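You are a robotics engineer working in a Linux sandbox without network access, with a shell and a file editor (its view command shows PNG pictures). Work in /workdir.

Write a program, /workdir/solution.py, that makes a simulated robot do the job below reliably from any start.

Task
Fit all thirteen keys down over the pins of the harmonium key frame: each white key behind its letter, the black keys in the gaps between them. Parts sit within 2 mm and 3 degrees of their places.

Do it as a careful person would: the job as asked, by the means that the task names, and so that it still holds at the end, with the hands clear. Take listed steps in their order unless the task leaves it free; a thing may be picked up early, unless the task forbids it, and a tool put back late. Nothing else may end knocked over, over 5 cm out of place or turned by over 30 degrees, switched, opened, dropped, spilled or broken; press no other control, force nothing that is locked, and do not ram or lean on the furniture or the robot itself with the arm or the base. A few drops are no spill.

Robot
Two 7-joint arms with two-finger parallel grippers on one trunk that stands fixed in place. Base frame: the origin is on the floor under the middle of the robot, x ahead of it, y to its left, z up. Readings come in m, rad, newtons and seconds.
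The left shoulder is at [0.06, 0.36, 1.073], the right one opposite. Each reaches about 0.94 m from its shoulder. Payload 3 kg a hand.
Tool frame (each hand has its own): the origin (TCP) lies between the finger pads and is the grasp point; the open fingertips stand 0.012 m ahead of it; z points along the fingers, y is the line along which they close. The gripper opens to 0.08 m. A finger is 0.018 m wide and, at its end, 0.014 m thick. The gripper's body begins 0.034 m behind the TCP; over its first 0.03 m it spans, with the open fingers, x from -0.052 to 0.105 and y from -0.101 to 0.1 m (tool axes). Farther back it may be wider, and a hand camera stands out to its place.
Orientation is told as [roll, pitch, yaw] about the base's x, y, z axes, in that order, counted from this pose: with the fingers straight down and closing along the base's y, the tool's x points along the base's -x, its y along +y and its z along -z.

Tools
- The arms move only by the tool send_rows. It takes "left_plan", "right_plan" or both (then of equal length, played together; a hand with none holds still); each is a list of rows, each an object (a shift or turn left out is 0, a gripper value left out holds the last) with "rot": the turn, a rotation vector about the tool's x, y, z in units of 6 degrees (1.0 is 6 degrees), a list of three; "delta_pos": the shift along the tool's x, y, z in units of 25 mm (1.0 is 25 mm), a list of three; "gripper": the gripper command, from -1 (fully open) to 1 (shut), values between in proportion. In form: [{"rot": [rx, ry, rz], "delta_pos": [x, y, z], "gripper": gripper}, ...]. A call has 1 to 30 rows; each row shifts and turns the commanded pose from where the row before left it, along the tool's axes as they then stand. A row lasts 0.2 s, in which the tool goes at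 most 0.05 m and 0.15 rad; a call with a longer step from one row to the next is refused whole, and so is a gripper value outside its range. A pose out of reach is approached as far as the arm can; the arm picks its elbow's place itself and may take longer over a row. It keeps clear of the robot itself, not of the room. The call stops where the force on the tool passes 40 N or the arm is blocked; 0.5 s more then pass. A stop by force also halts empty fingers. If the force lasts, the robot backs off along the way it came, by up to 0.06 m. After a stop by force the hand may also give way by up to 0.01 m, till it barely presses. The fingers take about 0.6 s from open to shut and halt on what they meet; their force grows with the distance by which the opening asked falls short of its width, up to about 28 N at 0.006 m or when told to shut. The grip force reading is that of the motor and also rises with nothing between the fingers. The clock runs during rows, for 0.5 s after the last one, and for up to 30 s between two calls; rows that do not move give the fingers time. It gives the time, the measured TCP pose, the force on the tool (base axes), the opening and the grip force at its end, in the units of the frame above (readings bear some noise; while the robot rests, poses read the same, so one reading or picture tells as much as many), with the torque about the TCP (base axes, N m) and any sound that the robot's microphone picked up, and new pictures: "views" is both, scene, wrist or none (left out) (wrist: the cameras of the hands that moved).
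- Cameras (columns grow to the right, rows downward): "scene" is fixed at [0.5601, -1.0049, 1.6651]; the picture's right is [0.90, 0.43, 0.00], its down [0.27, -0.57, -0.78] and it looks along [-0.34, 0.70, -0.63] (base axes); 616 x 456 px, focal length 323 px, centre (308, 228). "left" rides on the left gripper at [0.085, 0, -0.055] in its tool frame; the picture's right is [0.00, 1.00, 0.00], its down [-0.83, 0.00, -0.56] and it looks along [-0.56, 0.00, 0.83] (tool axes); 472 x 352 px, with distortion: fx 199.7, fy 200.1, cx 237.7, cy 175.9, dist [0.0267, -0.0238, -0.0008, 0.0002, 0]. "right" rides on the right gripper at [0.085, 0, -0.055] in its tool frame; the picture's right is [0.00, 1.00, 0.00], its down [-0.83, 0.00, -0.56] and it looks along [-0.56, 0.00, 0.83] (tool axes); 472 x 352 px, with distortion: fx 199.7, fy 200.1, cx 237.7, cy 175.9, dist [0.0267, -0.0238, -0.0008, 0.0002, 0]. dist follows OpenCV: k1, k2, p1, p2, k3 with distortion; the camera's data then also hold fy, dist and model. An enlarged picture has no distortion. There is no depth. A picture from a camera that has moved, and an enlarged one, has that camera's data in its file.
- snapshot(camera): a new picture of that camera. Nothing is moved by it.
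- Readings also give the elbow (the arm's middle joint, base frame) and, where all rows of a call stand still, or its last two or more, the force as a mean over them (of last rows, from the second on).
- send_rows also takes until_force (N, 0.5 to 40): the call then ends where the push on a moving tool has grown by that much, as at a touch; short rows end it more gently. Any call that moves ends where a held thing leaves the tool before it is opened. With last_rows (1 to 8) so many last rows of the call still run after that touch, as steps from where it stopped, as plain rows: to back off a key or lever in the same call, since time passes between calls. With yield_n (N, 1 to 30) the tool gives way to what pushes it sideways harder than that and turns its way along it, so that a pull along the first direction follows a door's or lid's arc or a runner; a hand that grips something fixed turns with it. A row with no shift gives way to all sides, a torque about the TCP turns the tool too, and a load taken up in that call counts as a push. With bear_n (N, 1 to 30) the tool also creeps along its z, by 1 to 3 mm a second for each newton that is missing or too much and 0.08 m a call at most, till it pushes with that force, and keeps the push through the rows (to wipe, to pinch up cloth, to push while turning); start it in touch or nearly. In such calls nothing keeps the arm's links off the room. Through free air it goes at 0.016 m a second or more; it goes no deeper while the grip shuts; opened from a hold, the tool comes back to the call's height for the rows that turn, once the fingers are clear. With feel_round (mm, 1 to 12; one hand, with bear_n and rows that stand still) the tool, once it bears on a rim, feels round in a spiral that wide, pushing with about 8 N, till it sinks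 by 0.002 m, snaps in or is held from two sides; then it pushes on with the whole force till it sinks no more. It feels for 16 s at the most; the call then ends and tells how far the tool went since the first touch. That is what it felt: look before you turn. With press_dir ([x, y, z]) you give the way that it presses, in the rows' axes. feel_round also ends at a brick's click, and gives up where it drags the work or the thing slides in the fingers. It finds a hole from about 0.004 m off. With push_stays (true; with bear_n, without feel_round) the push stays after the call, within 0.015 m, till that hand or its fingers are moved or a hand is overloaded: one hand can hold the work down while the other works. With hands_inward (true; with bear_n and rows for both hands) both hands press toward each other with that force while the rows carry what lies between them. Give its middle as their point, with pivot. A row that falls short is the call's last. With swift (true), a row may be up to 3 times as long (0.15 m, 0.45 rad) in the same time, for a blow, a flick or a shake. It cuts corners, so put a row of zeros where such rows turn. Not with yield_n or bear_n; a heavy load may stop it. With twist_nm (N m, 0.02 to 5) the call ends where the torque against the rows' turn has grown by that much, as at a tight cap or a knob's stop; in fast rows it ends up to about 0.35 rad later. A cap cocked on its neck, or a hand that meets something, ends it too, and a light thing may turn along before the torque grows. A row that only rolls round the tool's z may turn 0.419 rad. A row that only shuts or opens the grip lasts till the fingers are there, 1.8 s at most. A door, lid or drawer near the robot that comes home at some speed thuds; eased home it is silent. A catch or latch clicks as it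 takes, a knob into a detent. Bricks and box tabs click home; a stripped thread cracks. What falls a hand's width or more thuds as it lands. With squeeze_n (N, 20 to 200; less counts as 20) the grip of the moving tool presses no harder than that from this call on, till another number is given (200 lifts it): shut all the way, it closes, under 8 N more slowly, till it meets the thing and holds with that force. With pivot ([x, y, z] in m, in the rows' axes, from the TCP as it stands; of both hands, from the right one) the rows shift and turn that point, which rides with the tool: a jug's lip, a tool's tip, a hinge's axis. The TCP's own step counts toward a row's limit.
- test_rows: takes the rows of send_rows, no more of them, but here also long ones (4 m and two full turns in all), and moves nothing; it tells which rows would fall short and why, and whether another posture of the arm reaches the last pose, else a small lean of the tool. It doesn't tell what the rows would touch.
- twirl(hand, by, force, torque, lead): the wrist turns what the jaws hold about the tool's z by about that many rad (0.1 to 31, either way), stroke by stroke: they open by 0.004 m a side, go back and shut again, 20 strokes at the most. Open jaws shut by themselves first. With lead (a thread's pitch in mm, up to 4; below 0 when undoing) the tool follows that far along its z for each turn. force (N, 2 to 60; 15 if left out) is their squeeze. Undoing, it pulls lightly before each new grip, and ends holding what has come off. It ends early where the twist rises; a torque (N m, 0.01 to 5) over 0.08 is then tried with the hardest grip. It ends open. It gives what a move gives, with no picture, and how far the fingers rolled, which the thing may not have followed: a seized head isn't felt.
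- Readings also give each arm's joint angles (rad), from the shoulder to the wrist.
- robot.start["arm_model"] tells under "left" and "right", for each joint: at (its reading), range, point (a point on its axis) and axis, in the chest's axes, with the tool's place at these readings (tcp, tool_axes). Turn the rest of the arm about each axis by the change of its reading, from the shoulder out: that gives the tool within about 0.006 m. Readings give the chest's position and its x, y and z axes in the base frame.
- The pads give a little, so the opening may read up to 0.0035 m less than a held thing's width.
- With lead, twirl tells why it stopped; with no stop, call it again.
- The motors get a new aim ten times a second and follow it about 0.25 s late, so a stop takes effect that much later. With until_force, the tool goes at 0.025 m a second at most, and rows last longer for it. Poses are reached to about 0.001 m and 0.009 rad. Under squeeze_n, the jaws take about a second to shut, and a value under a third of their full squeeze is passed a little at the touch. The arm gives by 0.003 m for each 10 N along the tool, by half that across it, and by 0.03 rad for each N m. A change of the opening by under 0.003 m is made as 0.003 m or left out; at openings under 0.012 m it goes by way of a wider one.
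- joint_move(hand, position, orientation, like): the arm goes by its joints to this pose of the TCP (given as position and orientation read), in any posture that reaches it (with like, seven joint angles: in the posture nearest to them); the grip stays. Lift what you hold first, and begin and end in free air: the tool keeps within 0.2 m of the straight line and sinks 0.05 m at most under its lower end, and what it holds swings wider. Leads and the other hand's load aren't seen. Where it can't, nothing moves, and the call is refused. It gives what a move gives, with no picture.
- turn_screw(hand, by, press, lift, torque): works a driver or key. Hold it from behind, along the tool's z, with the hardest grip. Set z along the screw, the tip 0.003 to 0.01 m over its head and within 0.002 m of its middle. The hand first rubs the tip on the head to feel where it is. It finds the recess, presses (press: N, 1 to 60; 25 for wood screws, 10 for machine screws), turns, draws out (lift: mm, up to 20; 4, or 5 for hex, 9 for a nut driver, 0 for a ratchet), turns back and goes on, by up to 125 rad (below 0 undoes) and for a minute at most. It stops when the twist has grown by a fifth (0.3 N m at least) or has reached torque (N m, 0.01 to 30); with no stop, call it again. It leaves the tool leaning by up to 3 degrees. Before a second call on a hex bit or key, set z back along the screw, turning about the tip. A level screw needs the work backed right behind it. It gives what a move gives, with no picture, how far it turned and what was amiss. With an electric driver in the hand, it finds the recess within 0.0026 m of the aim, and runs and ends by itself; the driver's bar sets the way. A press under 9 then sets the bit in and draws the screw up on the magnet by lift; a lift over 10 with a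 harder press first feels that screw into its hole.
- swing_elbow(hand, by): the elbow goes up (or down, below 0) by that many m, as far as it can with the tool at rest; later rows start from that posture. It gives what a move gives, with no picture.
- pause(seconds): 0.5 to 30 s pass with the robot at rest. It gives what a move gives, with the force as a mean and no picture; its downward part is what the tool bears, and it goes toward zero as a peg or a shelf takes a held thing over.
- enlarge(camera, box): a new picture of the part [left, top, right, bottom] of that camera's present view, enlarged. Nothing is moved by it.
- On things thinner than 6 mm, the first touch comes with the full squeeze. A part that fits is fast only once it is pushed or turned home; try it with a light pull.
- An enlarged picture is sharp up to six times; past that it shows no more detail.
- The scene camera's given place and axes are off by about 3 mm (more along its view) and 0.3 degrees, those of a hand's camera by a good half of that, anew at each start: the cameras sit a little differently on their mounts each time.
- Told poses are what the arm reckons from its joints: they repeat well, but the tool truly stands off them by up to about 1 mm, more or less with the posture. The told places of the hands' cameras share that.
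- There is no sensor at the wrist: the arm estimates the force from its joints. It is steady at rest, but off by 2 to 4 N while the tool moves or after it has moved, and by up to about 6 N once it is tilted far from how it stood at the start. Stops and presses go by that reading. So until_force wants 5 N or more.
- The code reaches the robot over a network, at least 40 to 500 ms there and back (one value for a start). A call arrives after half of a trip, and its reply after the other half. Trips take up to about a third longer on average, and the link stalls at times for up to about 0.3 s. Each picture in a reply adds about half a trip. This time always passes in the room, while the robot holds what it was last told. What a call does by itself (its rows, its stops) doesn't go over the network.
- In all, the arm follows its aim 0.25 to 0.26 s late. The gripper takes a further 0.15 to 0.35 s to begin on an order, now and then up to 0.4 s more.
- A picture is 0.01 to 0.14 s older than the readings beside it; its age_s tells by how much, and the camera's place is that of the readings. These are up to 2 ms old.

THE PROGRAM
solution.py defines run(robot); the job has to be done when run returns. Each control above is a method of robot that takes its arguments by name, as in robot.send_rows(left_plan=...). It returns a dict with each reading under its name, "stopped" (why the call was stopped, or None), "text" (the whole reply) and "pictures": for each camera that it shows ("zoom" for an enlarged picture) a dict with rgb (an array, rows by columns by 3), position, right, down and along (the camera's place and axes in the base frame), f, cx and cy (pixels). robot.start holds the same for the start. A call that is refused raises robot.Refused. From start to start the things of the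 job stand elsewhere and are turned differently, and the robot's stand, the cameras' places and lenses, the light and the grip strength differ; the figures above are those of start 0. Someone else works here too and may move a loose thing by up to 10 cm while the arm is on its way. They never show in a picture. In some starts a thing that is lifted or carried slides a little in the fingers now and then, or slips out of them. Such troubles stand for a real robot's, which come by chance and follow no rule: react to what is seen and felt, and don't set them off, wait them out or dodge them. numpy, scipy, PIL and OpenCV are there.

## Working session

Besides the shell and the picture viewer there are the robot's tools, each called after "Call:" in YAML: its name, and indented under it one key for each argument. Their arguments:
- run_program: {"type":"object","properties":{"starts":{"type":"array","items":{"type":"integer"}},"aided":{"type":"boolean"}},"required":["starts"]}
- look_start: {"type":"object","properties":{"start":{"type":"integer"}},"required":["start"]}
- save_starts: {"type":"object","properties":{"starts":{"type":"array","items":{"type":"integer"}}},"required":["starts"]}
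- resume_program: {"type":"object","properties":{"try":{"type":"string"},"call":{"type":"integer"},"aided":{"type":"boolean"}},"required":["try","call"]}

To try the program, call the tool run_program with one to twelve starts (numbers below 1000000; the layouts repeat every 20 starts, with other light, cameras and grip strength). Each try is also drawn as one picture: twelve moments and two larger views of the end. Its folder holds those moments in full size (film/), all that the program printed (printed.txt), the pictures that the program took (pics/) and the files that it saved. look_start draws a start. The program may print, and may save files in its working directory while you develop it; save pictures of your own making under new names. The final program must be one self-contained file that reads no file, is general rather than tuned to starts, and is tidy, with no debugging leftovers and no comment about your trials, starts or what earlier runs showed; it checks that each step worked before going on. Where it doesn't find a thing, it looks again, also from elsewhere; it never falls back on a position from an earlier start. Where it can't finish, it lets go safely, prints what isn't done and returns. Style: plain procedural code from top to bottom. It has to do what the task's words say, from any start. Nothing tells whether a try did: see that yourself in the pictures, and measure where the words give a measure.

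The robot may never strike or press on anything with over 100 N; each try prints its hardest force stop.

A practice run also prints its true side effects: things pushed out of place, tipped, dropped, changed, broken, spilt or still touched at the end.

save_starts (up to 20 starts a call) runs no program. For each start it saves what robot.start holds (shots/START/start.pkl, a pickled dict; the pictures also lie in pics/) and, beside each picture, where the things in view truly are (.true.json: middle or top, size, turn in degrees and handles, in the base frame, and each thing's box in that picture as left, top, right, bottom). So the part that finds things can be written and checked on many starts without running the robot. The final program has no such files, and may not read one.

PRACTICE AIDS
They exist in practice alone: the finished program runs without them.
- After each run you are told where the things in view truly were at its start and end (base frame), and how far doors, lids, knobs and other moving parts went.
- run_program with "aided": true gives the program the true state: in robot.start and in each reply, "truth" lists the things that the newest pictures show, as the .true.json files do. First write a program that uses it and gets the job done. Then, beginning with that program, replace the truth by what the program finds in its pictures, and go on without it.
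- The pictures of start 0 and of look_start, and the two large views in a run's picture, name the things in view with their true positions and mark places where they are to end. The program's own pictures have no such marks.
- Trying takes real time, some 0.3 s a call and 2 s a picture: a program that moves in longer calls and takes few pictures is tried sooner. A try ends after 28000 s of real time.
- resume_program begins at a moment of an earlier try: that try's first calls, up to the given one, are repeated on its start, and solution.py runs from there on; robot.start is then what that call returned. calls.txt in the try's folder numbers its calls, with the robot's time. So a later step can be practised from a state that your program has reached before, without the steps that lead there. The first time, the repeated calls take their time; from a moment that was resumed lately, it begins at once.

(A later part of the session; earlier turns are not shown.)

```bash
cd /workdir && cat src/a_*.py src/b_*.py src/c_*.py
```

```text
"""Fit the thirteen keys of a harmonium over the pins of its key frame.

The hand cameras find the frame and the keys by matching the edges of their known
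shapes.  Each key is gripped by its top, measured in the fingers, lined up with the
frame in the same view, lowered onto its pins and checked.  White keys go in first.

Poses are 4 x 4 matrices in the base frame.  The frame and the keys have x from the
front of the white keys to the back, y toward low C and z up from their underside.
"""
import itertools
from collections import Counter
from functools import partial
from types import SimpleNamespace

import cv2
import numpy as np
from numpy.linalg import inv, norm
from scipy.spatial.transform import Rotation

MM = 0.001

# ---------------------------------------------------------------- the parts, in mm

# Sides of each white key's tail; its head is 22.5 wide and 48 long.
TAILS = {"low C": (-1.75, 11.25), "D": (-7.25, 7.25), "E": (-11.25, 1.75), "F": (-0.75, 11.25),
         "G": (-4.5, 8.25), "A": (-8.25, 4.5), "B": (-11.25, 0.75), "high C": (-11.25, 11.25)}
WHITES = list(TAILS)
# Hue of each letter's dot, in degrees.
HUES = {"low C": 0, "D": 28, "E": 52, "F": 110, "G": 180, "A": 225, "B": 315, "high C": 0}
SLOT_Y = {name: 82.25 - 23.5 * i for i, name in enumerate(WHITES)}
SLOT_Y.update({"C#": 73.25, "D#": 44.25, "F#": 3.75, "G#": -23.5, "A#": -50.75})
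CAP = np.array([(x, side * y, z) for side in (-1, 1) for x, y, z in
                [(50, 6.1, 0), (135, 6.1, 0), (50, 6.1, 19), (135, 6.1, 19), (54, 5.5, 31.5), (135, 5.5, 31.5)]])
FELT_Z = 27.0
DOTS_X, DOTS_Z, DOT_RADIUS = -11.0, 30.75, 8.5
FRAME_BOXES = MM * np.array([[[-20, -109, 0], [194, 109, 27]], [[-20, -109, 0], [-1, 109, 31]],
                             [[0, 95, 0], [194, 109, 40]], [[0, -109, 0], [194, -95, 40]]])
TIP = 12 * MM


# ---------------------------------------------------------------- poses

def pose_of(position=(0, 0, 0), rotvec=(0, 0, 0)):
    pose = np.eye(4)
    pose[:3, :3] = Rotation.from_rotvec(rotvec).as_matrix()
    pose[:3, 3] = position
    return pose


def shift(x=0.0, y=0.0, z=0.0):
    return pose_of((x, y, z))


def turn(x=0.0, y=0.0, z=0.0):
    return pose_of(rotvec=(x, y, z))


def twist(pose):
    """A pose as six numbers: its position and its rotation vector."""
    return np.r_[pose[:3, 3], Rotation.from_matrix(pose[:3, :3]).as_rotvec()]


def apply(pose, points):
    return np.asarray(points) @ pose[:3, :3].T + pose[:3, 3]


def heading(pose):
    return np.arctan2(pose[1, 0], pose[0, 0])


def level_at(pose, point):
    """Upright axes at a point of a thing, with x along the thing's heading."""
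    return pose_of(apply(pose, point), (0, 0, heading(pose)))


def raised(pose, height):
    return shift(z=height) @ pose


DOWNWARD = turn(y=np.pi)


# ---------------------------------------------------------------- shapes

def corners(boxes):
    return np.array([point for box in boxes for point in itertools.product(*box.T)])


def key_boxes(kind):
    """A key as boxes: first the head of a white key or the cap of a black one, then the tail."""
    if kind == "black":
        return MM * np.array([[[50, -5.5, 0], [135, 5.5, 31.5]], [[135, -6.1, 0], [190, 6.1, 19]]])
    right, left = TAILS[kind]
    return MM * np.array([[[0, -11.25, 0], [48, 11.25, 20]], [[48, right, 0], [190, left, 20]]])


def kind_for(slot):
    return slot if slot in TAILS else "black"


def key_middle(kind):
    points = corners(key_boxes(kind))
    return (points.min(0) + points.max(0)) / 2


def middle_of(key):
    return apply(key.pose, key_middle(key.kind))


def spine(key):
    """Points along the inside of a key."""
    return apply(key.pose, [(x, *box.mean(0)[1:]) for box in key_boxes(key.kind) for x in np.arange(*box[:, 0], 0.005)])


def roll_of(pose):
    return np.arctan2(pose[2, 1], pose[2, 2])


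def quarters_rolled(pose):
    """How a key lies: 0 is upright, 2 upside down, 1 and 3 on either side."""
    return int(np.round(roll_of(pose) / (np.pi / 2))) % 4


def lying(kind, quarters):
    """The pose of a key that rests on the bench, rolled by quarter turns, about its middle."""
    pose = turn(x=quarters * np.pi / 2)
    if kind != "black" and quarters % 2:
        overhang = 11.25 + TAILS[kind][0] if quarters == 1 else 11.25 - TAILS[kind][1]
        pose = turn(y=np.arctan2(overhang, 142)) @ pose
    x, y, _ = apply(pose, key_middle(kind))
    return shift(-x, -y, -apply(pose, corners(key_boxes(kind)))[:, 2].min()) @ pose


def hand_boxes(opening):
    """The fingers and the gripper's body as boxes in the tool frame."""
    w = opening / 2 / MM
    finger = np.array([[[-10, w, -7], [10, w + 14, TIP / MM]], [[-11, w, -15], [11, w + 20, -7]],
                       [[-13, w, -34], [13, w + 26, -15]]])
    other = finger * [1, -1, 1]
    other[:, :, 1] = other[:, ::-1, 1]
    return MM * np.concatenate([finger, other, [[[-52, -101, -64], [16, 101, -34]]]])


def filling(pose, boxes):
    """Points that fill the boxes, a few mm apart."""
    grids = [np.meshgrid(*[np.linspace(low, high, int((high - low) / 0.004) + 2) for low, high in box.T])
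             for box in boxes]
    return apply(pose, np.vstack([np.stack(grid, -1).reshape(-1, 3) for grid in grids]))


def distances(points, pose, boxes):
    """How far each point is from the nearest of some boxes; below zero inside one."""
    local = apply(inv(pose), points)[:, None]
    return np.maximum(boxes[:, 0] - local, local - boxes[:, 1]).max(2).min(1)


def hidden(points, eye, boxes):
    """Which points have one of the boxes between them and the eye."""
    ray = eye - points
    ray = np.where(np.abs(ray) < 1e-9, 1e-9, ray)
    t = (boxes[None] - points[:, None, None]) / ray[:, None, None]
    enter, leave = t.min(2).max(2), t.max(2).min(2)
    return ((leave > np.maximum(enter, 0) + 0.004) & (enter < 1)).any(1)


# Edges are rows of point, direction and sign.  The sign is 1 where the picture is
# brighter to the left of the direction, -1 where it is darker and 0 where it may be either.

def line(start, end, sign=0, step=3.0):
    start, end = np.array(start, float), np.array(end, float)
    length = norm(end - start)
    count = max(2, int(length / step))
    margin = min(0.8 / length, 0.3)
    along = np.linspace(margin, 1 - margin, count)[:, None]
    return np.hstack([(start + along * (end - start)) * MM,
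                      np.tile((end - start) / length, (count, 1)), np.full((count, 1), sign)])


def circle(middle, radius, sign, count):
    angle = np.arange(count) * 2 * np.pi / count
    outward = np.stack([np.cos(angle), np.sin(angle), 0 * angle], 1)
    return np.hstack([(middle + radius * outward) * MM, np.cross([0, 0, 1], outward), np.full((count, 1), sign)])


def outline(points, eye):
    """The edges that bound a convex solid as the eye sees it."""
    rays = points - eye / MM
    axis = rays.mean(0)
    across = np.linalg.svd(axis[None])[2][1:]
    flat = rays @ across.T / (rays @ axis)[:, None] * norm(axis)
    hull = points[cv2.convexHull(flat.astype(np.float32), returnPoints=False).ravel()]
    return [line(a, b, 0, 3.0 if abs(a[0] - b[0]) > 10 else 1.2) for a, b in zip(hull, np.roll(hull, -1, 0))]


def head_edges(eye):
    """What all white keys have in common, seen from above."""
    return np.vstack([line((0, 11.25, 20), (0, -11.25, 20), 1, 1.5), line((0, -11.25, 20), (48, -11.25, 20), 1),
                      line((48, 11.25, 20), (0, 11.25, 20), 1), circle((22, 0, 20.1), DOT_RADIUS, -1, 28)])


def fallen_edges(kind, eye):
    """The edges of a key that may lie any way up: its outline, and the marks that tell its top from its underside."""
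    boxes = key_boxes(kind)
    front, tail = corners(boxes[:1]) / MM, corners(boxes[1:]) / MM
    edges = outline(CAP if kind == "black" else front, eye) + outline(tail, eye)
    sight = (eye - key_middle(kind)) / norm(eye - key_middle(kind))
    if sight[2] > 0.2:
        edges.append(circle((176, tail[:, 1].mean(), 19), 2, -1, 12))
    if kind == "black":
        boxes[0, 0, 0] = 54 * MM
    elif sight[2] > 0.2:
        edges.append(circle((22, 0, 20.1), DOT_RADIUS, -1, 40))
    elif sight[2] < -0.2:
        edges.append(circle((26, 0, -0.1), 2.2, 1, 24))
    edges = np.vstack(edges)
    return edges[~hidden(edges[:, :3], eye, boxes + MM * np.array([[0, 0.3, 1.2], [0, -0.3, -1.2]]))]


def key_edges(kind, eye):
    """The edges of a key that show from the eye, which is given in the key's own frame."""
    sight = eye - key_middle(kind)
    if sight[2] < abs(sight[1]) * 0.6:
        return fallen_edges(kind, eye)
    if kind == "black":
        edges = np.vstack([*outline(CAP, eye), line((136, -6.1, 19), (190, -6.1, 19), 1),
                           line((190, 6.1, 19), (136, 6.1, 19), 1), line((190, -6.1, 19), (190, 6.1, 19), 1, 1.2),
                           circle((176, 0, 19), 2, -1, 12)])
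        boxes = key_boxes(kind)
        boxes[0, 0, 0] = 54 * MM
        return edges[~hidden(edges[:, :3], eye, boxes)]
    right, left = TAILS[kind]
    shoulders = [line((48, a, 20), (48, b, 20), 1, 1.2) for a, b in ((-11.25, right), (left, 11.25)) if b - a > 2]
    return np.vstack([head_edges(eye), *shoulders, line((48, right, 20), (171, right, 20), 1),
                      line((171, left, 20), (48, left, 20), 1), line((135, right, 20), (135, left, 20), 1, 1.0),
                      line((190, right, 18.8), (190, left, 18.8), 1, 1.5),
                      circle((176, (right + left) / 2, 18.8), 2, -1, 10)])


def dot_edges(eye):
    return np.vstack([circle((DOTS_X, SLOT_Y[name], DOTS_Z), DOT_RADIUS, 1, 24) for name in WHITES])


def pad_edges(eye):
    """The finger pads as the hand's camera sees them when they are fully open."""
    return np.vstack([edge for side in (-1, 1) for edge in (
        line((10.2, side * 48, -7.1), (10.2, side * 48, 6.3), -side, 0.8),
        line((10.2, side * 40, -7.1), (10.2, side * 48, -7.1), -side, 0.6),
        line((10.2, side * 41, 7.3), (10.2, side * 52, 7.3), 0, 1.5),
        line((9.2, side * 46.7, -7.1), (-6.8, side * 47.3, -7.1), 0, 1.5))])



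# ---------------------------------------------------------------- matching shapes to pictures

def camera_pose(picture):
    u, _, v = np.linalg.svd(np.stack([picture["right"], picture["down"], picture["along"]], 1))
    pose = shift(*picture["position"])
    pose[:3, :3] = u @ v
    return pose


def make_view(picture, correction, screens):
    """A picture with its camera; screens are the (pose, boxes) that may hide things in it."""
    return SimpleNamespace(pose=camera_pose(picture) @ correction, rgb=picture["rgb"].astype(np.float32),
                           focal=np.array([picture["f"], picture.get("fy", picture["f"])]),
                           centre=np.array([picture["cx"], picture["cy"]]), dist=picture.get("dist"),
                           screens=screens)


def project(view, points):
    local = apply(inv(view.pose), points)
    depth = np.maximum(local[..., 2], 1e-3)
    x, y = local[..., 0] / depth, local[..., 1] / depth
    if view.dist is not None:
        k1, k2, p1, p2, k3 = view.dist
        r2 = np.minimum(x * x + y * y, 2.6)
        gain = 1 + r2 * (k1 + r2 * (k2 + r2 * k3))
        x, y = (x * gain + 2 * p1 * x * y + p2 * (r2 + 2 * x * x),
                y * gain + p1 * (r2 + 2 * y * y) + 2 * p2 * x * y)
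    return np.stack([x, y], -1) * view.focal + view.centre


def sample(image, pixels):
    flat = pixels.astype(np.float32).reshape(len(pixels), -1, 2)
    values = cv2.remap(image, flat[..., 0], flat[..., 1], cv2.INTER_LINEAR, borderMode=cv2.BORDER_REPLICATE)
    return values.reshape(pixels.shape[:-1] + image.shape[2:])


def in_sight(view, points, screens=()):
    pixels = project(view, points)
    seen = ((pixels > 3) & (pixels < np.array(view.rgb.shape[1::-1]) - 4)).all(1)
    for pose, boxes in [*view.screens, *screens]:
        seen &= ~hidden(apply(inv(pose), points), apply(inv(pose), view.pose[:3, 3]), boxes)
    return seen


def expected_edges(view, edges_of, pose, screens):
    """A shape's edges in a view: own points, pixels, normals, signs and pixels per metre."""
    eye = view.pose[:3, 3]
    edges = edges_of(apply(inv(pose), eye))
    edges = edges[in_sight(view, apply(pose, edges[:, :3]), screens)]
    points = apply(pose, edges[:, :3])
    pixels = project(view, points)
    along = project(view, apply(pose, edges[:, :3] + 1e-4 * edges[:, 3:6])) - pixels
    along /= norm(along, axis=1)[:, None] + 1e-12
    normals = np.stack([-along[:, 1], along[:, 0]], 1)
    scale = view.focal[0] / ((points - eye) @ view.pose[:3, 2])
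    return edges[:, :3], pixels, normals, edges[:, 6], scale


def nearest_edges(view, pixels, normals, signs, reach):
    """How far along each normal the picture has its edge, in pixels, and whether it has one."""
    steps = np.arange(-np.ceil(reach.max()) - 2.5, np.ceil(reach.max()) + 2.6, 0.5)
    aside = np.array([-1.0, 0, 1])[:, None] * (normals[:, ::-1] * [1, -1])[:, None, None]
    profile = sample(view.rgb, pixels[:, None, None] + steps[:, None, None] * normals[:, None, None] + aside).mean(2)
    taps = np.arange(-4, 5) * 0.5
    kernel = taps * np.exp(-taps ** 2 / 1.28)
    slope = np.lib.stride_tricks.sliding_window_view(profile, 9, axis=1) @ (kernel / (kernel @ taps))
    strength = norm(slope, axis=2) * (slope.sum(2) * signs[:, None] <= 0)
    before, here, after, steps = strength[:, :-2], strength[:, 1:-1], strength[:, 2:], steps[5:-5]
    peaks = (here >= before) & (here > after) & (here > 4) & (np.abs(steps) <= reach[:, None])
    score = peaks * np.sqrt(here) * np.exp(-(steps / reach[:, None]) ** 2)
    best = np.arange(len(pixels)), score.argmax(1)
    bend = np.minimum(before[best] - 2 * here[best] + after[best], -1e-6)
    return steps[best[1]] + 0.25 * (before[best] - after[best]) / bend, peaks.any(1)


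def fit(views, edges_of, pose, pivot, spread, screens=(), reaches=(2.5, 1.5, 1.0, 0.8)):
    """Move a shape about the pivot's axes till its edges lie on those of the pictures.

    spread tells how far each of the six ways may plausibly be off, reaches how far to
    look in each round, in mm.  Gives the pose and the share of the edges that match,
    leaving aside those that glare washes out.
    """
    def moved(motion):
        return pivot @ pose_of(motion[:3], motion[3:]) @ inv(pivot) @ pose

    def misses(motion):
        at = moved(motion)
        return np.concatenate([((project(view, apply(at, points)) - pixels) * normals).sum(1) / unit
                               for view, points, pixels, normals, unit in matches])

    motion, stiffness = np.zeros(6), 1 / np.square(spread)
    for reach in reaches:
        matches, expected = [], 0
        for view in views:
            points, pixels, normals, signs, scale = expected_edges(view, edges_of, moved(motion), screens)
            if len(points):
                offsets, found = nearest_edges(view, pixels, normals, signs, np.clip(reach * MM * scale, 2, 20))
                matches.append((view, points[found], (pixels + normals * offsets[:, None])[found], normals[found],
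                                np.maximum(1, 0.35 * MM * scale[found])))
                flanks = pixels[:, None] + np.array([[-0.014], [0], [0.014]]) * (normals * scale[:, None])[:, None]
                in_glare = ~found & (sample(view.rgb, flanks).min((1, 2)) > 195)
                expected += max(len(points) - in_glare.sum(), 0.7 * len(points))
        if sum(len(match[1]) for match in matches) < 12:
            return pose, 0.0
        miss = misses(motion)
        slopes = np.stack([(misses(motion + nudge) - miss) / 1e-5 for nudge in np.eye(6) * 1e-5], 1)
        step = np.zeros(6)
        for tolerance in (3 * reach, 1.5 * reach, reach, 0.7):
            weight = 1 / (1 + ((miss + slopes @ step) / tolerance) ** 2) ** 2
            step = -np.linalg.solve(slopes.T @ (slopes * weight[:, None]) + np.diag(stiffness),
                                    slopes.T @ (weight * miss) + stiffness * motion)
        motion = motion + step
    return moved(motion), float((np.abs(misses(motion)) < 1).sum() / expected)


def best_of(views, edges_of, pose, candidates, step, screens=()):
    """Of many poses near a given one, the one with most contrast along its edges, and its score."""
    score = np.zeros(len(candidates))
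    for view in views:
        points, _, normals, signs, scale = expected_edges(view, edges_of, pose, screens)
        if len(points) >= 12:
            probe = normals * (0.7 * step * scale + 0.8)[:, None]
            image = cv2.GaussianBlur(view.rgb, (0, 0), 0.4 + 0.3 * step * np.median(scale))
            pixels = project(view, points @ candidates[:, :3, :3].transpose(0, 2, 1) + candidates[:, None, :3, 3])
            change = sample(image, pixels + probe) - sample(image, pixels - probe)
            contrast = norm(change, axis=2) * (change.sum(2) * signs <= 0)
            score += (contrast / (contrast + 30)).mean(1) / len(views)
    return candidates[score.argmax()] if score.any() else pose, score.max()


def search(views, edges_of, pose, pivot, spans, step=1.5 * MM, screens=()):
    """Try a shape on a grid of poses within six spans about the pivot's axes; gives the best and its score."""
    axes = [np.arange(-(span // size), span // size + 1) * size for span, size in zip(spans, [step] * 3 + [step / 0.08] * 3)]
    grid = np.array(list(itertools.product(*axes)))
    motions = np.tile(np.eye(4), (len(grid), 1, 1))
    motions[:, :3, :3], motions[:, :3, 3] = Rotation.from_rotvec(grid[:, 3:]).as_matrix(), grid[:, :3]
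    return best_of(views, edges_of, pose, pivot @ motions @ inv(pivot) @ pose, step, screens)


# ---------------------------------------------------------------- spotting things in one picture

def overhead(view, height, cell=2 * MM, half=0.26):
    """The view redrawn on a level plane: picture, what of it is seen, and each cell's place."""
    middle = view.pose[:2, 3] + 0.28 * view.pose[:2, 2]
    ticks = np.arange(-half, half, cell)
    places = np.stack(np.meshgrid(middle[0] + ticks, middle[1] + ticks, [height], indexing="ij"), -1)[:, :, 0]
    seen = in_sight(view, places[::2, ::2].reshape(-1, 3)).reshape(len(ticks[::2]), -1).astype(np.uint8)
    return sample(view.rgb, project(view, places)), cv2.resize(seen, places.shape[:2]), places


def chroma(rgb):
    """Colours as complex numbers: the angle is the hue, the size the saturation."""
    red, green, blue = np.moveaxis(rgb, -1, 0)
    return (red - (green + blue) / 2 + 0.866j * (green - blue)) / (rgb.max(-1) + 10)


def spot_frame(view):
    """Where the row of coloured dots on dark wood puts the frame, or None."""
    eye = view.pose[:3, 3]
    image, _, places = overhead(view, eye[2] - 0.28, 1.5 * MM)
    value = cv2.GaussianBlur(image.max(2), (0, 0), 0.8)
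    spots = []
    for level in range(60, 250, 25):
        _, _, stats, middles = cv2.connectedComponentsWithStats((value > level).astype(np.uint8))
        wide, high, area = stats[:, 2:].T
        for spot in middles[(area > 25) & (area < 400) & (area > 0.4 * np.maximum(wide, high) ** 2)]:
            if all(norm(spot - other) > 3 for other in spots):
                spots.append(spot)
    pairs = np.array([pair for pair in itertools.permutations(spots, 2) if 65 < norm(pair[0] - pair[1]) < 190])
    if not len(pairs):
        return None
    first, pitch = pairs[:, :1], (pairs[:, 1:] - pairs[:, :1]) / 7
    middles = first + np.arange(8)[:, None] * pitch
    rims = 0.28 * np.array([pitch, -pitch, pitch[..., ::-1] * [1, -1], pitch[..., ::-1] * [-1, 1]])
    dots = np.mean([sample(image, middles + rim) for rim in rims], 0)
    gaps = sample(image, middles[:, :7] + pitch / 2)
    seen, wanted = chroma(dots), np.exp(1j * np.radians([HUES[name] for name in WHITES]))
    seen, wanted = seen - seen.mean(1, keepdims=True), wanted - wanted.mean()
    score = (seen @ wanted.conj()).real / (norm(seen, axis=1) * norm(wanted) + 0.2)
    score *= np.median(gaps.max(2), 1) < 0.85 * np.median(dots.max(2), 1)
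    if score.max() < 0.7:
        return None
    low, high = places[0, 0] + np.c_[pairs[score.argmax(), :, ::-1] * 1.5 * MM, [0, 0]]
    low, high = eye + (np.array([low, high]) - eye) * 2 * SLOT_Y["low C"] * MM / norm(low - high)
    yaw = np.arctan2(high[0] - low[0], low[1] - high[1])
    return pose_of((low + high) / 2, (0, 0, yaw)) @ shift(-DOTS_X * MM, 0, -DOTS_Z * MM)


def spot_bars(view, bench, dark):
    """Bars of a key's size, the clearest first, as poses on the bench.

    White keys are paler than the wood.  Black ones may mirror a light, but stay greyer than it.
    """
    image, seen, places = overhead(view, bench + 0.02)
    red, _, blue = np.moveaxis(image, -1, 0)
    tone = -np.log(np.maximum(red - blue, 0) + 15) / 1.5 if dark else np.log(blue + 20)
    found = []
    for degrees in range(0, 180, 4):
        warp = cv2.getRotationMatrix2D(np.array(tone.shape) / 2, -degrees, 1)
        strips = cv2.blur(cv2.warpAffine(tone, warp, tone.shape), (5, 12))
        flanks = cv2.erode(strips, np.ones((1, 7)))
        ridge = strips - np.maximum(np.roll(flanks, 8, 1), np.roll(flanks, -8, 1))
        parts = np.array([np.roll(ridge, cells, 0) for cells in (-18, -6, 6, 18)])
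        valid = cv2.erode(cv2.warpAffine(seen, warp, tone.shape), np.ones((45, 13)), borderValue=0)
        score = (parts.min(0) + parts.mean(0)) / 2 * valid
        for row, column in np.argwhere((score > 0.2) & (score == cv2.dilate(score, np.ones((31, 9))))):
            y, x = cv2.invertAffineTransform(warp) @ (column, row, 1) * 2 * MM
            found.append((score[row, column], pose_of(places[0, 0] + (x, y, -0.02), (0, 0, np.radians(degrees)))))
    bars = []
    for _, bar in sorted(found, key=lambda item: -item[0]):
        if not any((np.abs(apply(inv(other), bar[:3, 3])[:2]) < (0.11, 0.018)).all() for other in bars):
            bars.append(bar)
    return bars


def colours_at(view, pose, points):
    return sample(view.rgb, project(view, apply(pose, points)))


def hue_error(view, name, pose, middle):
    """How far the dot at a place is from its letter's colour, from 0 to 1."""
    disc = np.vstack([circle(middle, radius, 0, 16)[:, :3] for radius in (3, 5, 7)])
    colour = chroma(colours_at(view, pose, disc)).mean()
    return abs(np.angle(colour * np.exp(-1j * np.radians(HUES[name])))) / np.pi


def colour_doubt(view, kind, pose):
    """How badly a key's colours disagree with the picture; it is taken off the share of matching edges."""
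    if kind != "black":
        dot = MM * np.array([(22, 0, 20)])
        sight = apply(inv(pose), view.pose[:3, 3]) - dot[0]
        shows = sight[2] > 0.3 * norm(sight) and in_sight(view, apply(pose, dot))[0]
        return max(0.0, hue_error(view, kind, pose, dot[0] / MM) - 0.2) if shows else 0.0
    cap = colours_at(view, pose, MM * np.array(list(itertools.product(range(56, 135, 6), (-3, 3), (3, 12, 21, 30)))))
    tail = colours_at(view, pose, line((165, 0, 15), (186, 0, 15))[:, :3])
    return 0.0 if np.percentile(cap.max(1), 5) < 0.55 * np.median(tail.max(1)) else 0.5


def fit_resting(view, kind, pose, screens=(), slack=1.0):
    """Fit a key that lies somewhere; slack is how far its height may be off, in mm."""
    pose, quality = fit([view], partial(key_edges, kind), pose, level_at(pose, key_middle(kind)),
                        (0.01, 0.01, slack * MM, 0.003, slack * 0.003, 0.05), screens)
    seen = in_sight(view, apply(pose, line((key_boxes(kind)[0, 0, 0] / MM, 0, 19), (190, 0, 19))[:, :3])).mean()
    return pose, quality * min(1.0, seen / 0.8) - colour_doubt(view, kind, pose)


def name_bar(view, dark, bar):
    """The upright key that best explains a bar, as (kind, pose, quality)."""
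    guesses = []
    for place in (bar, bar @ turn(z=np.pi)):
        if dark:
            pose, _ = search([view], partial(key_edges, "black"), place @ shift(0.015) @ lying("black", 0), place,
                             (0.04, 0.008, 0, 0, 0, 0.06), 2 * MM)
            guesses.append(("black", *fit_resting(view, "black", pose)))
        else:
            head, _ = search([view], head_edges, place @ shift(-0.1), place, (0.075, 0.006, 0, 0, 0, 0.06), 2 * MM)
            head, quality = fit([view], head_edges, head, head, (0.01, 0.01, 0.001, 0.003, 0.003, 0.1))
            guesses += [(kind, *fit_resting(view, kind, head)) for kind in WHITES if quality > 0.4]
    return max(guesses, key=lambda guess: guess[2], default=(None, bar, 0.0))


def along_sight(eye, pose, rises):
    """The poses of a bar that look the same from the eye, with its two ends raised by pairs of heights."""
    ends = apply(pose, [(-0.07, 0, 0), (0.07, 0, 0)])
    ends = ends + (eye - ends) / (eye - ends)[:, 2:] * np.asarray(rises)[..., None]
    way = (ends[:, 1] - ends[:, 0]) / norm(ends[:, 1] - ends[:, 0], axis=1)[:, None]
    poses = np.tile(pose, (len(ends), 1, 1))
    poses[:, :3, :3] = Rotation.from_rotvec(np.cross(pose[:3, 0], way)).as_matrix() @ pose[:3, :3]
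    poses[:, :3, 3] = ends.mean(1)
    return poses


def guess_fallen(views, view, kind, bar):
    """Rough poses, the likeliest first, of a key that shows as a bar in one view: any way up, leaning or not."""
    edges_of, to_key = partial(fallen_edges, kind), shift(*-key_middle(kind))
    rises = list(itertools.product(np.arange(-0.016, 0.055, 0.004), repeat=2))
    guesses = []
    for flip, roll in itertools.product((0, np.pi), np.arange(8) * np.pi / 4):
        axis = bar @ shift(z=0.02) @ turn(z=flip)
        pose, _ = search([view], edges_of, axis @ turn(x=roll) @ to_key, axis, (0.064, 0.009, 0, 0, 0, 0.08), 3 * MM)
        depths = along_sight(view.pose[:3, 3], pose @ inv(to_key), rises) @ to_key
        pose, _ = best_of(views, edges_of, pose, depths, 2.5 * MM)
        guesses.append(search(views, edges_of, pose, pose @ inv(to_key), (0.03, 0, 0, 0, 0, 0), 2 * MM))
    return [pose for pose, _ in sorted(guesses, key=lambda guess: -guess[1])]


def fit_fallen(views, kind, pose, screens):
    """Fit a key that may lie any way up to several views; gives its pose and the quality.

    Any long edge matches a key's sides, so its ends and marks have to match on their own.
    """
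    def short_edges(eye):
        edges = fallen_edges(kind, eye)
        return edges[np.abs(edges[:, 3]) < 0.9]

    pose, quality = fit(views, partial(fallen_edges, kind), pose, pose @ shift(*key_middle(kind)),
                        (0.01, 0.01, 0.01, 0.3, 0.1, 0.1), screens, (5, 4, 3, 2, 1.5, 1, 0.8))
    _, ends = fit(views, short_edges, pose, pose, [1e-5] * 6, screens, [0.8])
    return pose, min(quality, ends + 0.1) - min(colour_doubt(view, kind, pose) for view in views)
```

```bash
cd /workdir && cat src/d_*.py src/e_*.py
```

```text
# ---------------------------------------------------------------- moving a hand and looking with it

REACH = 0.79


def told_pose(reply, name):
    pose = shift(*reply[name + "_position"])
    pose[:3, :3] = Rotation.from_euler("xyz", reply[name + "_orientation"]).as_matrix()
    return pose @ DOWNWARD


def make_hand(robot, name):
    """A hand's state.  aim is its commanded pose, tool its pose at the last look, held a key's pose in it."""
    aim = told_pose(robot.start, name)
    model = robot.start["arm_model"][name]
    shoulder = np.add(robot.start["chest position"], model["point"][0])
    return SimpleNamespace(robot=robot, name=name, reply=robot.start, aim=aim, tool=aim, view=None, held=None,
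                           mount=inv(aim) @ camera_pose(robot.start["pictures"][name]), correction=np.eye(4),
                           shoulder=shoulder, wrist_middle=np.mean(model["range"][6]),
                           wrist_sense=-np.sign(np.dot(model["axis"][6], model["tool_axes"][2])),
                           park=shift(0.45, np.sign(shoulder[1]) * 0.45, shoulder[2]) @ DOWNWARD)


def width(hand):
    return hand.reply[hand.name + "_width"]


def stretch(hand, pose):
    return norm(pose[:2, 3] - hand.shoulder[:2])


def move(hand, goals, step=0.035, opening=None, rest=0, look=False, **options):
    """Take the tool through the poses in straight lines; tells whether it got there unhindered."""
    rows, aim = [], hand.aim
    for goal in goals:
        way = twist(inv(aim) @ goal)
        count = int(max(norm(way[:3]) / step, norm(way[3:]) / 0.14)) + 1
        poses = [aim @ pose_of(way[:3] * i / count, way[3:] * i / count) for i in range(count + 1)]
        for row in [twist(inv(before) @ after) for before, after in zip(poses, poses[1:])] + [np.zeros(6)]:
            rows.append({"delta_pos": (row[:3] / 0.025).tolist(), "rot": (np.degrees(row[3:]) / 6).tolist()})
        aim = goal
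    rows += [{"delta_pos": [0, 0, 0]} for _ in range(rest + look)]
    if opening is not None:
        rows[0]["gripper"] = 1 - min(opening, 0.08) / 0.04
    while rows:
        plan, rows = rows[:30], rows[30:]
        hand.reply = hand.robot.send_rows(**{hand.name + "_plan": plan}, **options,
                                          views="wrist" if look and not rows else "none")
        if hand.reply["stopped"]:
            break
    error = twist(inv(aim) @ told_pose(hand.reply, hand.name))
    arrived = not hand.reply["stopped"] and norm(error[:3]) < 0.004 and norm(error[3:]) < 0.04
    if not arrived: print('      short', hand.name, str(hand.reply["stopped"])[:70], np.round(error * 1000, 1), hand.reply[hand.name + "_ft_force"])  # DEV
    if look:
        take_view(hand, hand.reply if arrived else hand.robot.snapshot(camera=hand.name))
        # Each move ends a little off at random, so the aim follows the seen pose only in part.
        error = twist(inv(aim) @ hand.tool) * min(0.8, 0.35 + 4 * norm(aim[:3, 3] - hand.aim[:3, 3]))
        aim = aim @ pose_of(error[:3], error[3:])
    hand.aim = aim if arrived else told_pose(hand.reply, hand.name)
    return arrived


def take_view(hand, reply):
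    picture = reply["pictures"][hand.name]
    hand.tool = camera_pose(picture) @ inv(hand.mount)
    hand.view = make_view(picture, hand.correction, [(hand.tool, hand_boxes(width(hand)))])


def closer(hand, points):
    """The hand's view enlarged about some points, where that shows more."""
    size = np.array(hand.view.rgb.shape[1::-1])
    pixels = project(hand.view, points)
    low, high = np.clip([pixels.min(0) - 14, pixels.max(0) + 14], 0, size)
    share = max(*((high - low) / size), 0.2)
    if share > 0.8:
        return hand.view
    low = np.clip((low + high - share * size) / 2, 0, (1 - share) * size)
    reply = hand.robot.enlarge(camera=hand.name, box=np.r_[low, low + share * size].astype(int).tolist())
    return make_view(reply["pictures"]["zoom"], hand.correction, hand.view.screens)


def travel(hand, goal, height, **options):
    """Go to a pose by way of a safe height, turning the wrist the way that it has room for."""
    yaw = heading(hand.aim)
    now, then = (complex(*(pose[:2, 3] - hand.shoulder[:2])) for pose in (hand.aim, goal))
    room = hand.wrist_sense * (hand.wrist_middle - hand.reply[hand.name + "_joint angles"][6]) + np.angle(then / now)
    by = room + (heading(goal) - yaw - room + np.pi) % (2 * np.pi) - np.pi
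    if abs(by) > 1:
        height = max(height, hand.park[2, 3] - 0.1)
    start, end = (raised(pose, max(0.0, height - pose[2, 3])) for pose in (hand.aim, goal))
    if abs(by) > 1:
        middle = pose_of((start[:3, 3] + end[:3, 3]) / 2, (0, 0, yaw + by / 2 - np.pi)) @ DOWNWARD
        return move(hand, [start, middle, end, goal], **options)
    return move(hand, [start, end, goal], **options)


def park(hand):
    """Take a hand out of the way, with its elbow up; tells whether it is there."""
    if norm(twist(inv(hand.aim) @ hand.park)) < 0.02:
        return True
    arrived = travel(hand, hand.park, hand.park[2, 3] - 0.1)
    high = hand.aim[2, 3] > hand.park[2, 3] - 0.05
    if high and (not arrived or hand.reply[hand.name + "_elbow"][2] < hand.shoulder[2] + 0.27):
        print('  POSTURE', hand.name, hand.reply[hand.name + "_joint angles"])  # DEV
        try:
            hand.reply = hand.robot.joint_move(hand=hand.name, position=hand.park[:3, 3].tolist(), orientation=[0, 0, 0],
                                               like=hand.robot.start[hand.name + "_joint angles"])
        except hand.robot.Refused:
            return arrived
        hand.aim = told_pose(hand.reply, hand.name)
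    return norm(hand.aim[:3, 3] - hand.park[:3, 3]) < 0.02


def lower(hand, goal, step=0.004, **options):
    """Go down gently; a touch counts only if it repeats, since the force reading wanders."""
    for _ in range(2):
        if move(hand, [goal], step, until_force=7, **options):
            return True
        move(hand, [raised(hand.aim, 0.003)], **options)
    return False


def calibrate(hand):
    """Find out from the open finger pads how the camera sits on its mount."""
    points = apply(hand.tool, pad_edges(None)[:, :3])
    views = [closer(hand, half) for half in np.split(points, 2)]
    for view in views:
        view.screens = []
    guess, _ = search([SimpleNamespace(**{**vars(hand.view), "screens": []})], pad_edges, hand.tool, hand.tool,
                      (0.004, 0.004, 0.004, 0, 0, 0), 0.7 * MM)
    pads, quality = fit(views, pad_edges, guess, guess, [0.005] * 3 + [1e-4] * 3, reaches=(1.5, 1.0, 0.7, 0.5))
    print('  pads', hand.name, np.round(twist(inv(hand.tool) @ pads)[:3] * 1000, 2), round(quality, 2))  # DEV
    if quality > 0.6:
        hand.correction = inv(hand.mount) @ inv(pads) @ hand.tool @ hand.mount
    return quality > 0.6


# ---------------------------------------------------------------- knowing where things are

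PATIENCE = 6


def bench(job):
    return job.frame[2, 3]


def seat(job, slot):
    return job.frame @ shift(0, SLOT_Y[slot] * MM, FELT_Z * MM)


def solids(job, but=None):
    """All that is known to be there, as (pose, boxes), but for one key."""
    keys = [(key.pose, key_boxes(key.kind)) for key in [*job.loose, *job.fitted.values()] if key is not but]
    hands = [(hand.aim, hand_boxes(width(hand))) for hand in job.hands if hand.held is not None]
    return [(job.frame, FRAME_BOXES), *keys, *hands]


def overlaps(job, key):
    """Whether a key would be inside the bench or something else that is known."""
    points = spine(key)
    inside = [distances(points, *thing) < 0 for thing in solids(job, but=key)]
    return np.any(inside, 0).mean() > 0.2 or points[:, 2].min() < bench(job)


def missing(job, dark=None):
    """The kinds of key that are neither fitted nor known to lie anywhere; the black or the white ones, or all."""
    wanted = Counter(kind_for(slot) for slot in SLOT_Y if slot not in job.fitted)
    return [kind for kind in wanted - Counter(key.kind for key in job.loose) if dark in (None, kind == "black")]


def forget(job, key):
    job.loose = [other for other in job.loose if other is not key]


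def other_hand(job, hand):
    return job.hands[hand is job.hands[0]]


def within_reach(hand, pose, reach):
    """The pose, drawn toward the hand's shoulder as far as needed."""
    return shift(*(hand.shoulder[:2] - pose[:2, 3]) * max(0.0, 1 - reach / stretch(hand, pose))) @ pose


def look_from(job, position, yaw=0.0):
    """Look down from about a place with the nearest free hand; gives that hand, or None."""
    pose = pose_of(position, (0, 0, yaw)) @ DOWNWARD
    hand = min((hand for hand in job.hands if hand.held is None), key=lambda hand: stretch(hand, pose))
    if not park(other_hand(job, hand)):
        return None
    travel(hand, within_reach(hand, pose, REACH - 0.02), position[2], opening=0.08, look=True)
    return hand


def measure_frame(job, hand, guess, screens=()):
    """Fit the frame's dots near a guess, and take that as its place if they are the right ones."""
    to_dots = shift(DOTS_X * MM, 0, DOTS_Z * MM)
    pose, _ = search([hand.view], dot_edges, guess, guess @ to_dots, (0.009, 0.009, 0, 0, 0, 0.04), screens=screens)
    view = closer(hand, apply(pose, dot_edges(None)[:, :3]))
    pose, quality = fit([view], dot_edges, pose, pose @ to_dots, (0.005, 0.005, 0.004, 0.004, 0.002, 0.02), screens)
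    middles = np.array([(DOTS_X, SLOT_Y[name], DOTS_Z) for name in WHITES])
    errors = [hue_error(view, name, pose, middle) for name, middle, seen
              in zip(WHITES, middles, in_sight(view, apply(pose, middles * MM), screens)) if seen]
    print('    frame', hand.name, np.round(twist(inv(guess) @ pose) * 1000, 1), round(quality, 2), np.round(np.median(errors), 2))  # DEV
    if quality < 0.7 or len(errors) < 3 or np.median(errors) > 0.12:
        return False
    pose = level_at(pose, to_dots[:3, 3]) @ inv(to_dots)
    for key in job.fitted.values():
        key.pose = pose @ inv(job.frame) @ key.pose
    job.frame = pose
    return True


def find_frame(job):
    """Look over the bench till the frame shows, starting where it was last seen."""
    height = job.hands[0].park[2, 3]
    places = [(x, y, height) for x in (0.58, 0.68, 0.48) for y in (0, -0.15, 0.15, -0.3, 0.3)]
    if job.frame is not None:
        places.insert(0, (*apply(job.frame, (0, 0, 0))[:2], height))
    for place in places:
        hand = look_from(job, place)
        guess = spot_frame(hand.view) if hand else None
        if guess is not None and measure_frame(job, hand, guess):
            return True
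    return False


def note_key(job, kind, pose, patience):
    """Add a key to the loose ones, unless it can't be there or has led to so many failures there."""
    key = SimpleNamespace(kind=kind, pose=pose)
    key.failures = sum(other == kind and norm(place - middle_of(key)) < 0.015 for other, place in job.failed)
    if kind in missing(job) and key.failures < patience and not overlaps(job, key):
        job.loose.append(key)
        job.lain.append(middle_of(key)[1])
        print('  spotted', kind, np.round(middle_of(key), 3), round(np.degrees(heading(pose))), 'roll', round(np.degrees(roll_of(pose))), 'pitch', round(np.degrees(pose[2, 0])), 'fails', key.failures)  # DEV


def strange_bars(job, view):
    """The bars in a view that lie along no known key and may be missing ones, as (dark, bar)."""
    for dark in (False, True):
        for bar in spot_bars(view, bench(job), dark) if missing(job, dark) else ():
            ends = apply(bar, [(-0.04, 0, 0.02), (0.04, 0, 0.02)])
            known = [level_at(key.pose, key_middle(key.kind)) for key in [*job.loose, *job.fitted.values()]
                     if (key.kind == "black") == dark]
            explained = any((np.abs(apply(inv(pose), ends)[:, :2]) < (0.12, 0.01)).all() for pose in known)
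            if not explained and abs(apply(inv(view.pose), bar[:3, 3])[0]) < 0.15:
                yield dark, bar


def spot_upright(job, view):
    """Note the upright keys that a view shows."""
    for dark, bar in strange_bars(job, view):
        kind, pose, quality = name_bar(view, dark, bar)
        if quality > 0.8:
            note_key(job, kind, pose, patience=1)


def spot_fallen(job, place, pairs):
    """What may be missing keys near a place, lying any way up, as (kind, pose, quality), the best first."""
    views, sightings = [close for _, close in pairs], []
    for whole, close in pairs:
        for dark, bar in strange_bars(job, whole):
            if norm(bar[:2, 3] - place[:2]) > 0.11:
                continue
            name, upright, _ = name_bar(whole, dark, bar)
            for kind in missing(job, dark):
                poses = [upright] * (kind == name) + guess_fallen(views, close, kind, bar)
                poses = [pose for pose in poses if not overlaps(job, SimpleNamespace(kind=kind, pose=pose))]
                sightings += [(kind, *fit_fallen(views, kind, pose, solids(job))) for pose in poses[:8]]
    return sorted(sightings, key=lambda sighting: -sighting[2])


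def examine(job, place):
    """Look at a place from three sides: check the keys known there, and note others however they lie."""
    place, pairs = np.array([place[0], place[1], bench(job) + 0.01]), []
    for offset in ((-0.09, 0, 0.19), (0.01, -0.09, 0.19), (0.01, 0.09, 0.19)):
        hand = look_from(job, place + offset)
        if hand:
            pairs.append((hand.view, closer(hand, place + [(-0.12, 0, 0), (0.12, 0, 0), (0, -0.12, 0), (0, 0.12, 0)])))
    views = [whole for whole, _ in pairs]
    for key in [key for key in job.loose if norm(middle_of(key) - place) < 0.12 and views]:
        pose, quality = fit(views, partial(key_edges, key.kind), key.pose, level_at(key.pose, key_middle(key.kind)),
                            (0.003, 0.003, 0.001, 0.01, 0.005, 0.03), solids(job, but=key), (4, 2.5, 1.5, 1))
        print('    check', key.kind, np.round(twist(inv(key.pose) @ pose) * 1000, 1), round(quality, 2))  # DEV
        key.pose = pose
        if quality < 0.62:
            forget(job, key)
    for view in views:
        spot_upright(job, view)
    for kind, pose, quality in spot_fallen(job, place, pairs):
        if quality > 0.58 and kind in missing(job): print('    fallen', kind, round(quality, 2))  # DEV
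        if quality > 0.65:
            note_key(job, kind, pose, PATIENCE)


def survey(job, rounds):
    """Look along the bench for missing keys, then closely at all that might be one; each round from elsewhere."""
    x, y, _ = apply(job.frame, FRAME_BOXES[0].mean(0))
    near = job.failed[-1][1] if job.failed else np.array([x, y - 0.5, 0])
    row = sorted(y + np.arange(-0.42, 0.5, 0.13), key=lambda aside: abs(aside - near[1]))
    for ahead, offset, yaw in [(-0.045, 0, 0), (0.05, 0.06, 0), (-0.12, -0.06, 0), (0.03, 0.08, -np.pi / 2)][:rounds]:
        views = []
        for aside in row:
            hand = look_from(job, (x + ahead, aside + offset, bench(job) + 0.25), yaw) if missing(job) else None
            if hand:
                views.append(hand.view)
                spot_upright(job, hand.view)
        places = [bar[:3, 3] for view in views for _, bar in strange_bars(job, view) if abs(bar[0, 3] - x) < 0.13]
        places = [place for place in places if distances(place[None], job.frame, FRAME_BOXES)[0] > 0.01]
        while places and missing(job):
            place = min(places, key=lambda place: norm((place - near)[:2]))
            places = [other for other in places if norm(other - place) > 0.06]
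            examine(job, place)


def locate(job, hand, key):
    """Measure a key from close above; tells whether it is there."""
    screens = solids(job, but=key)
    guess, _ = search([hand.view], partial(key_edges, key.kind), key.pose, level_at(key.pose, key_middle(key.kind)),
                      (0.009, 0.006, 0, 0, 0, 0.04), screens=screens)
    pose, quality = fit_resting(hand.view, key.kind, guess, screens, slack=2.0)
    print('    confirm', key.kind, np.round(twist(inv(key.pose) @ pose) * 1000, 1), round(quality, 2), round((pose[2, 3] - bench(job)) * 1000, 1))  # DEV
    there = quality > (0.55 if quarters_rolled(key.pose) or key.failures else 0.75)
    if there:
        key.pose = pose
    return there
```

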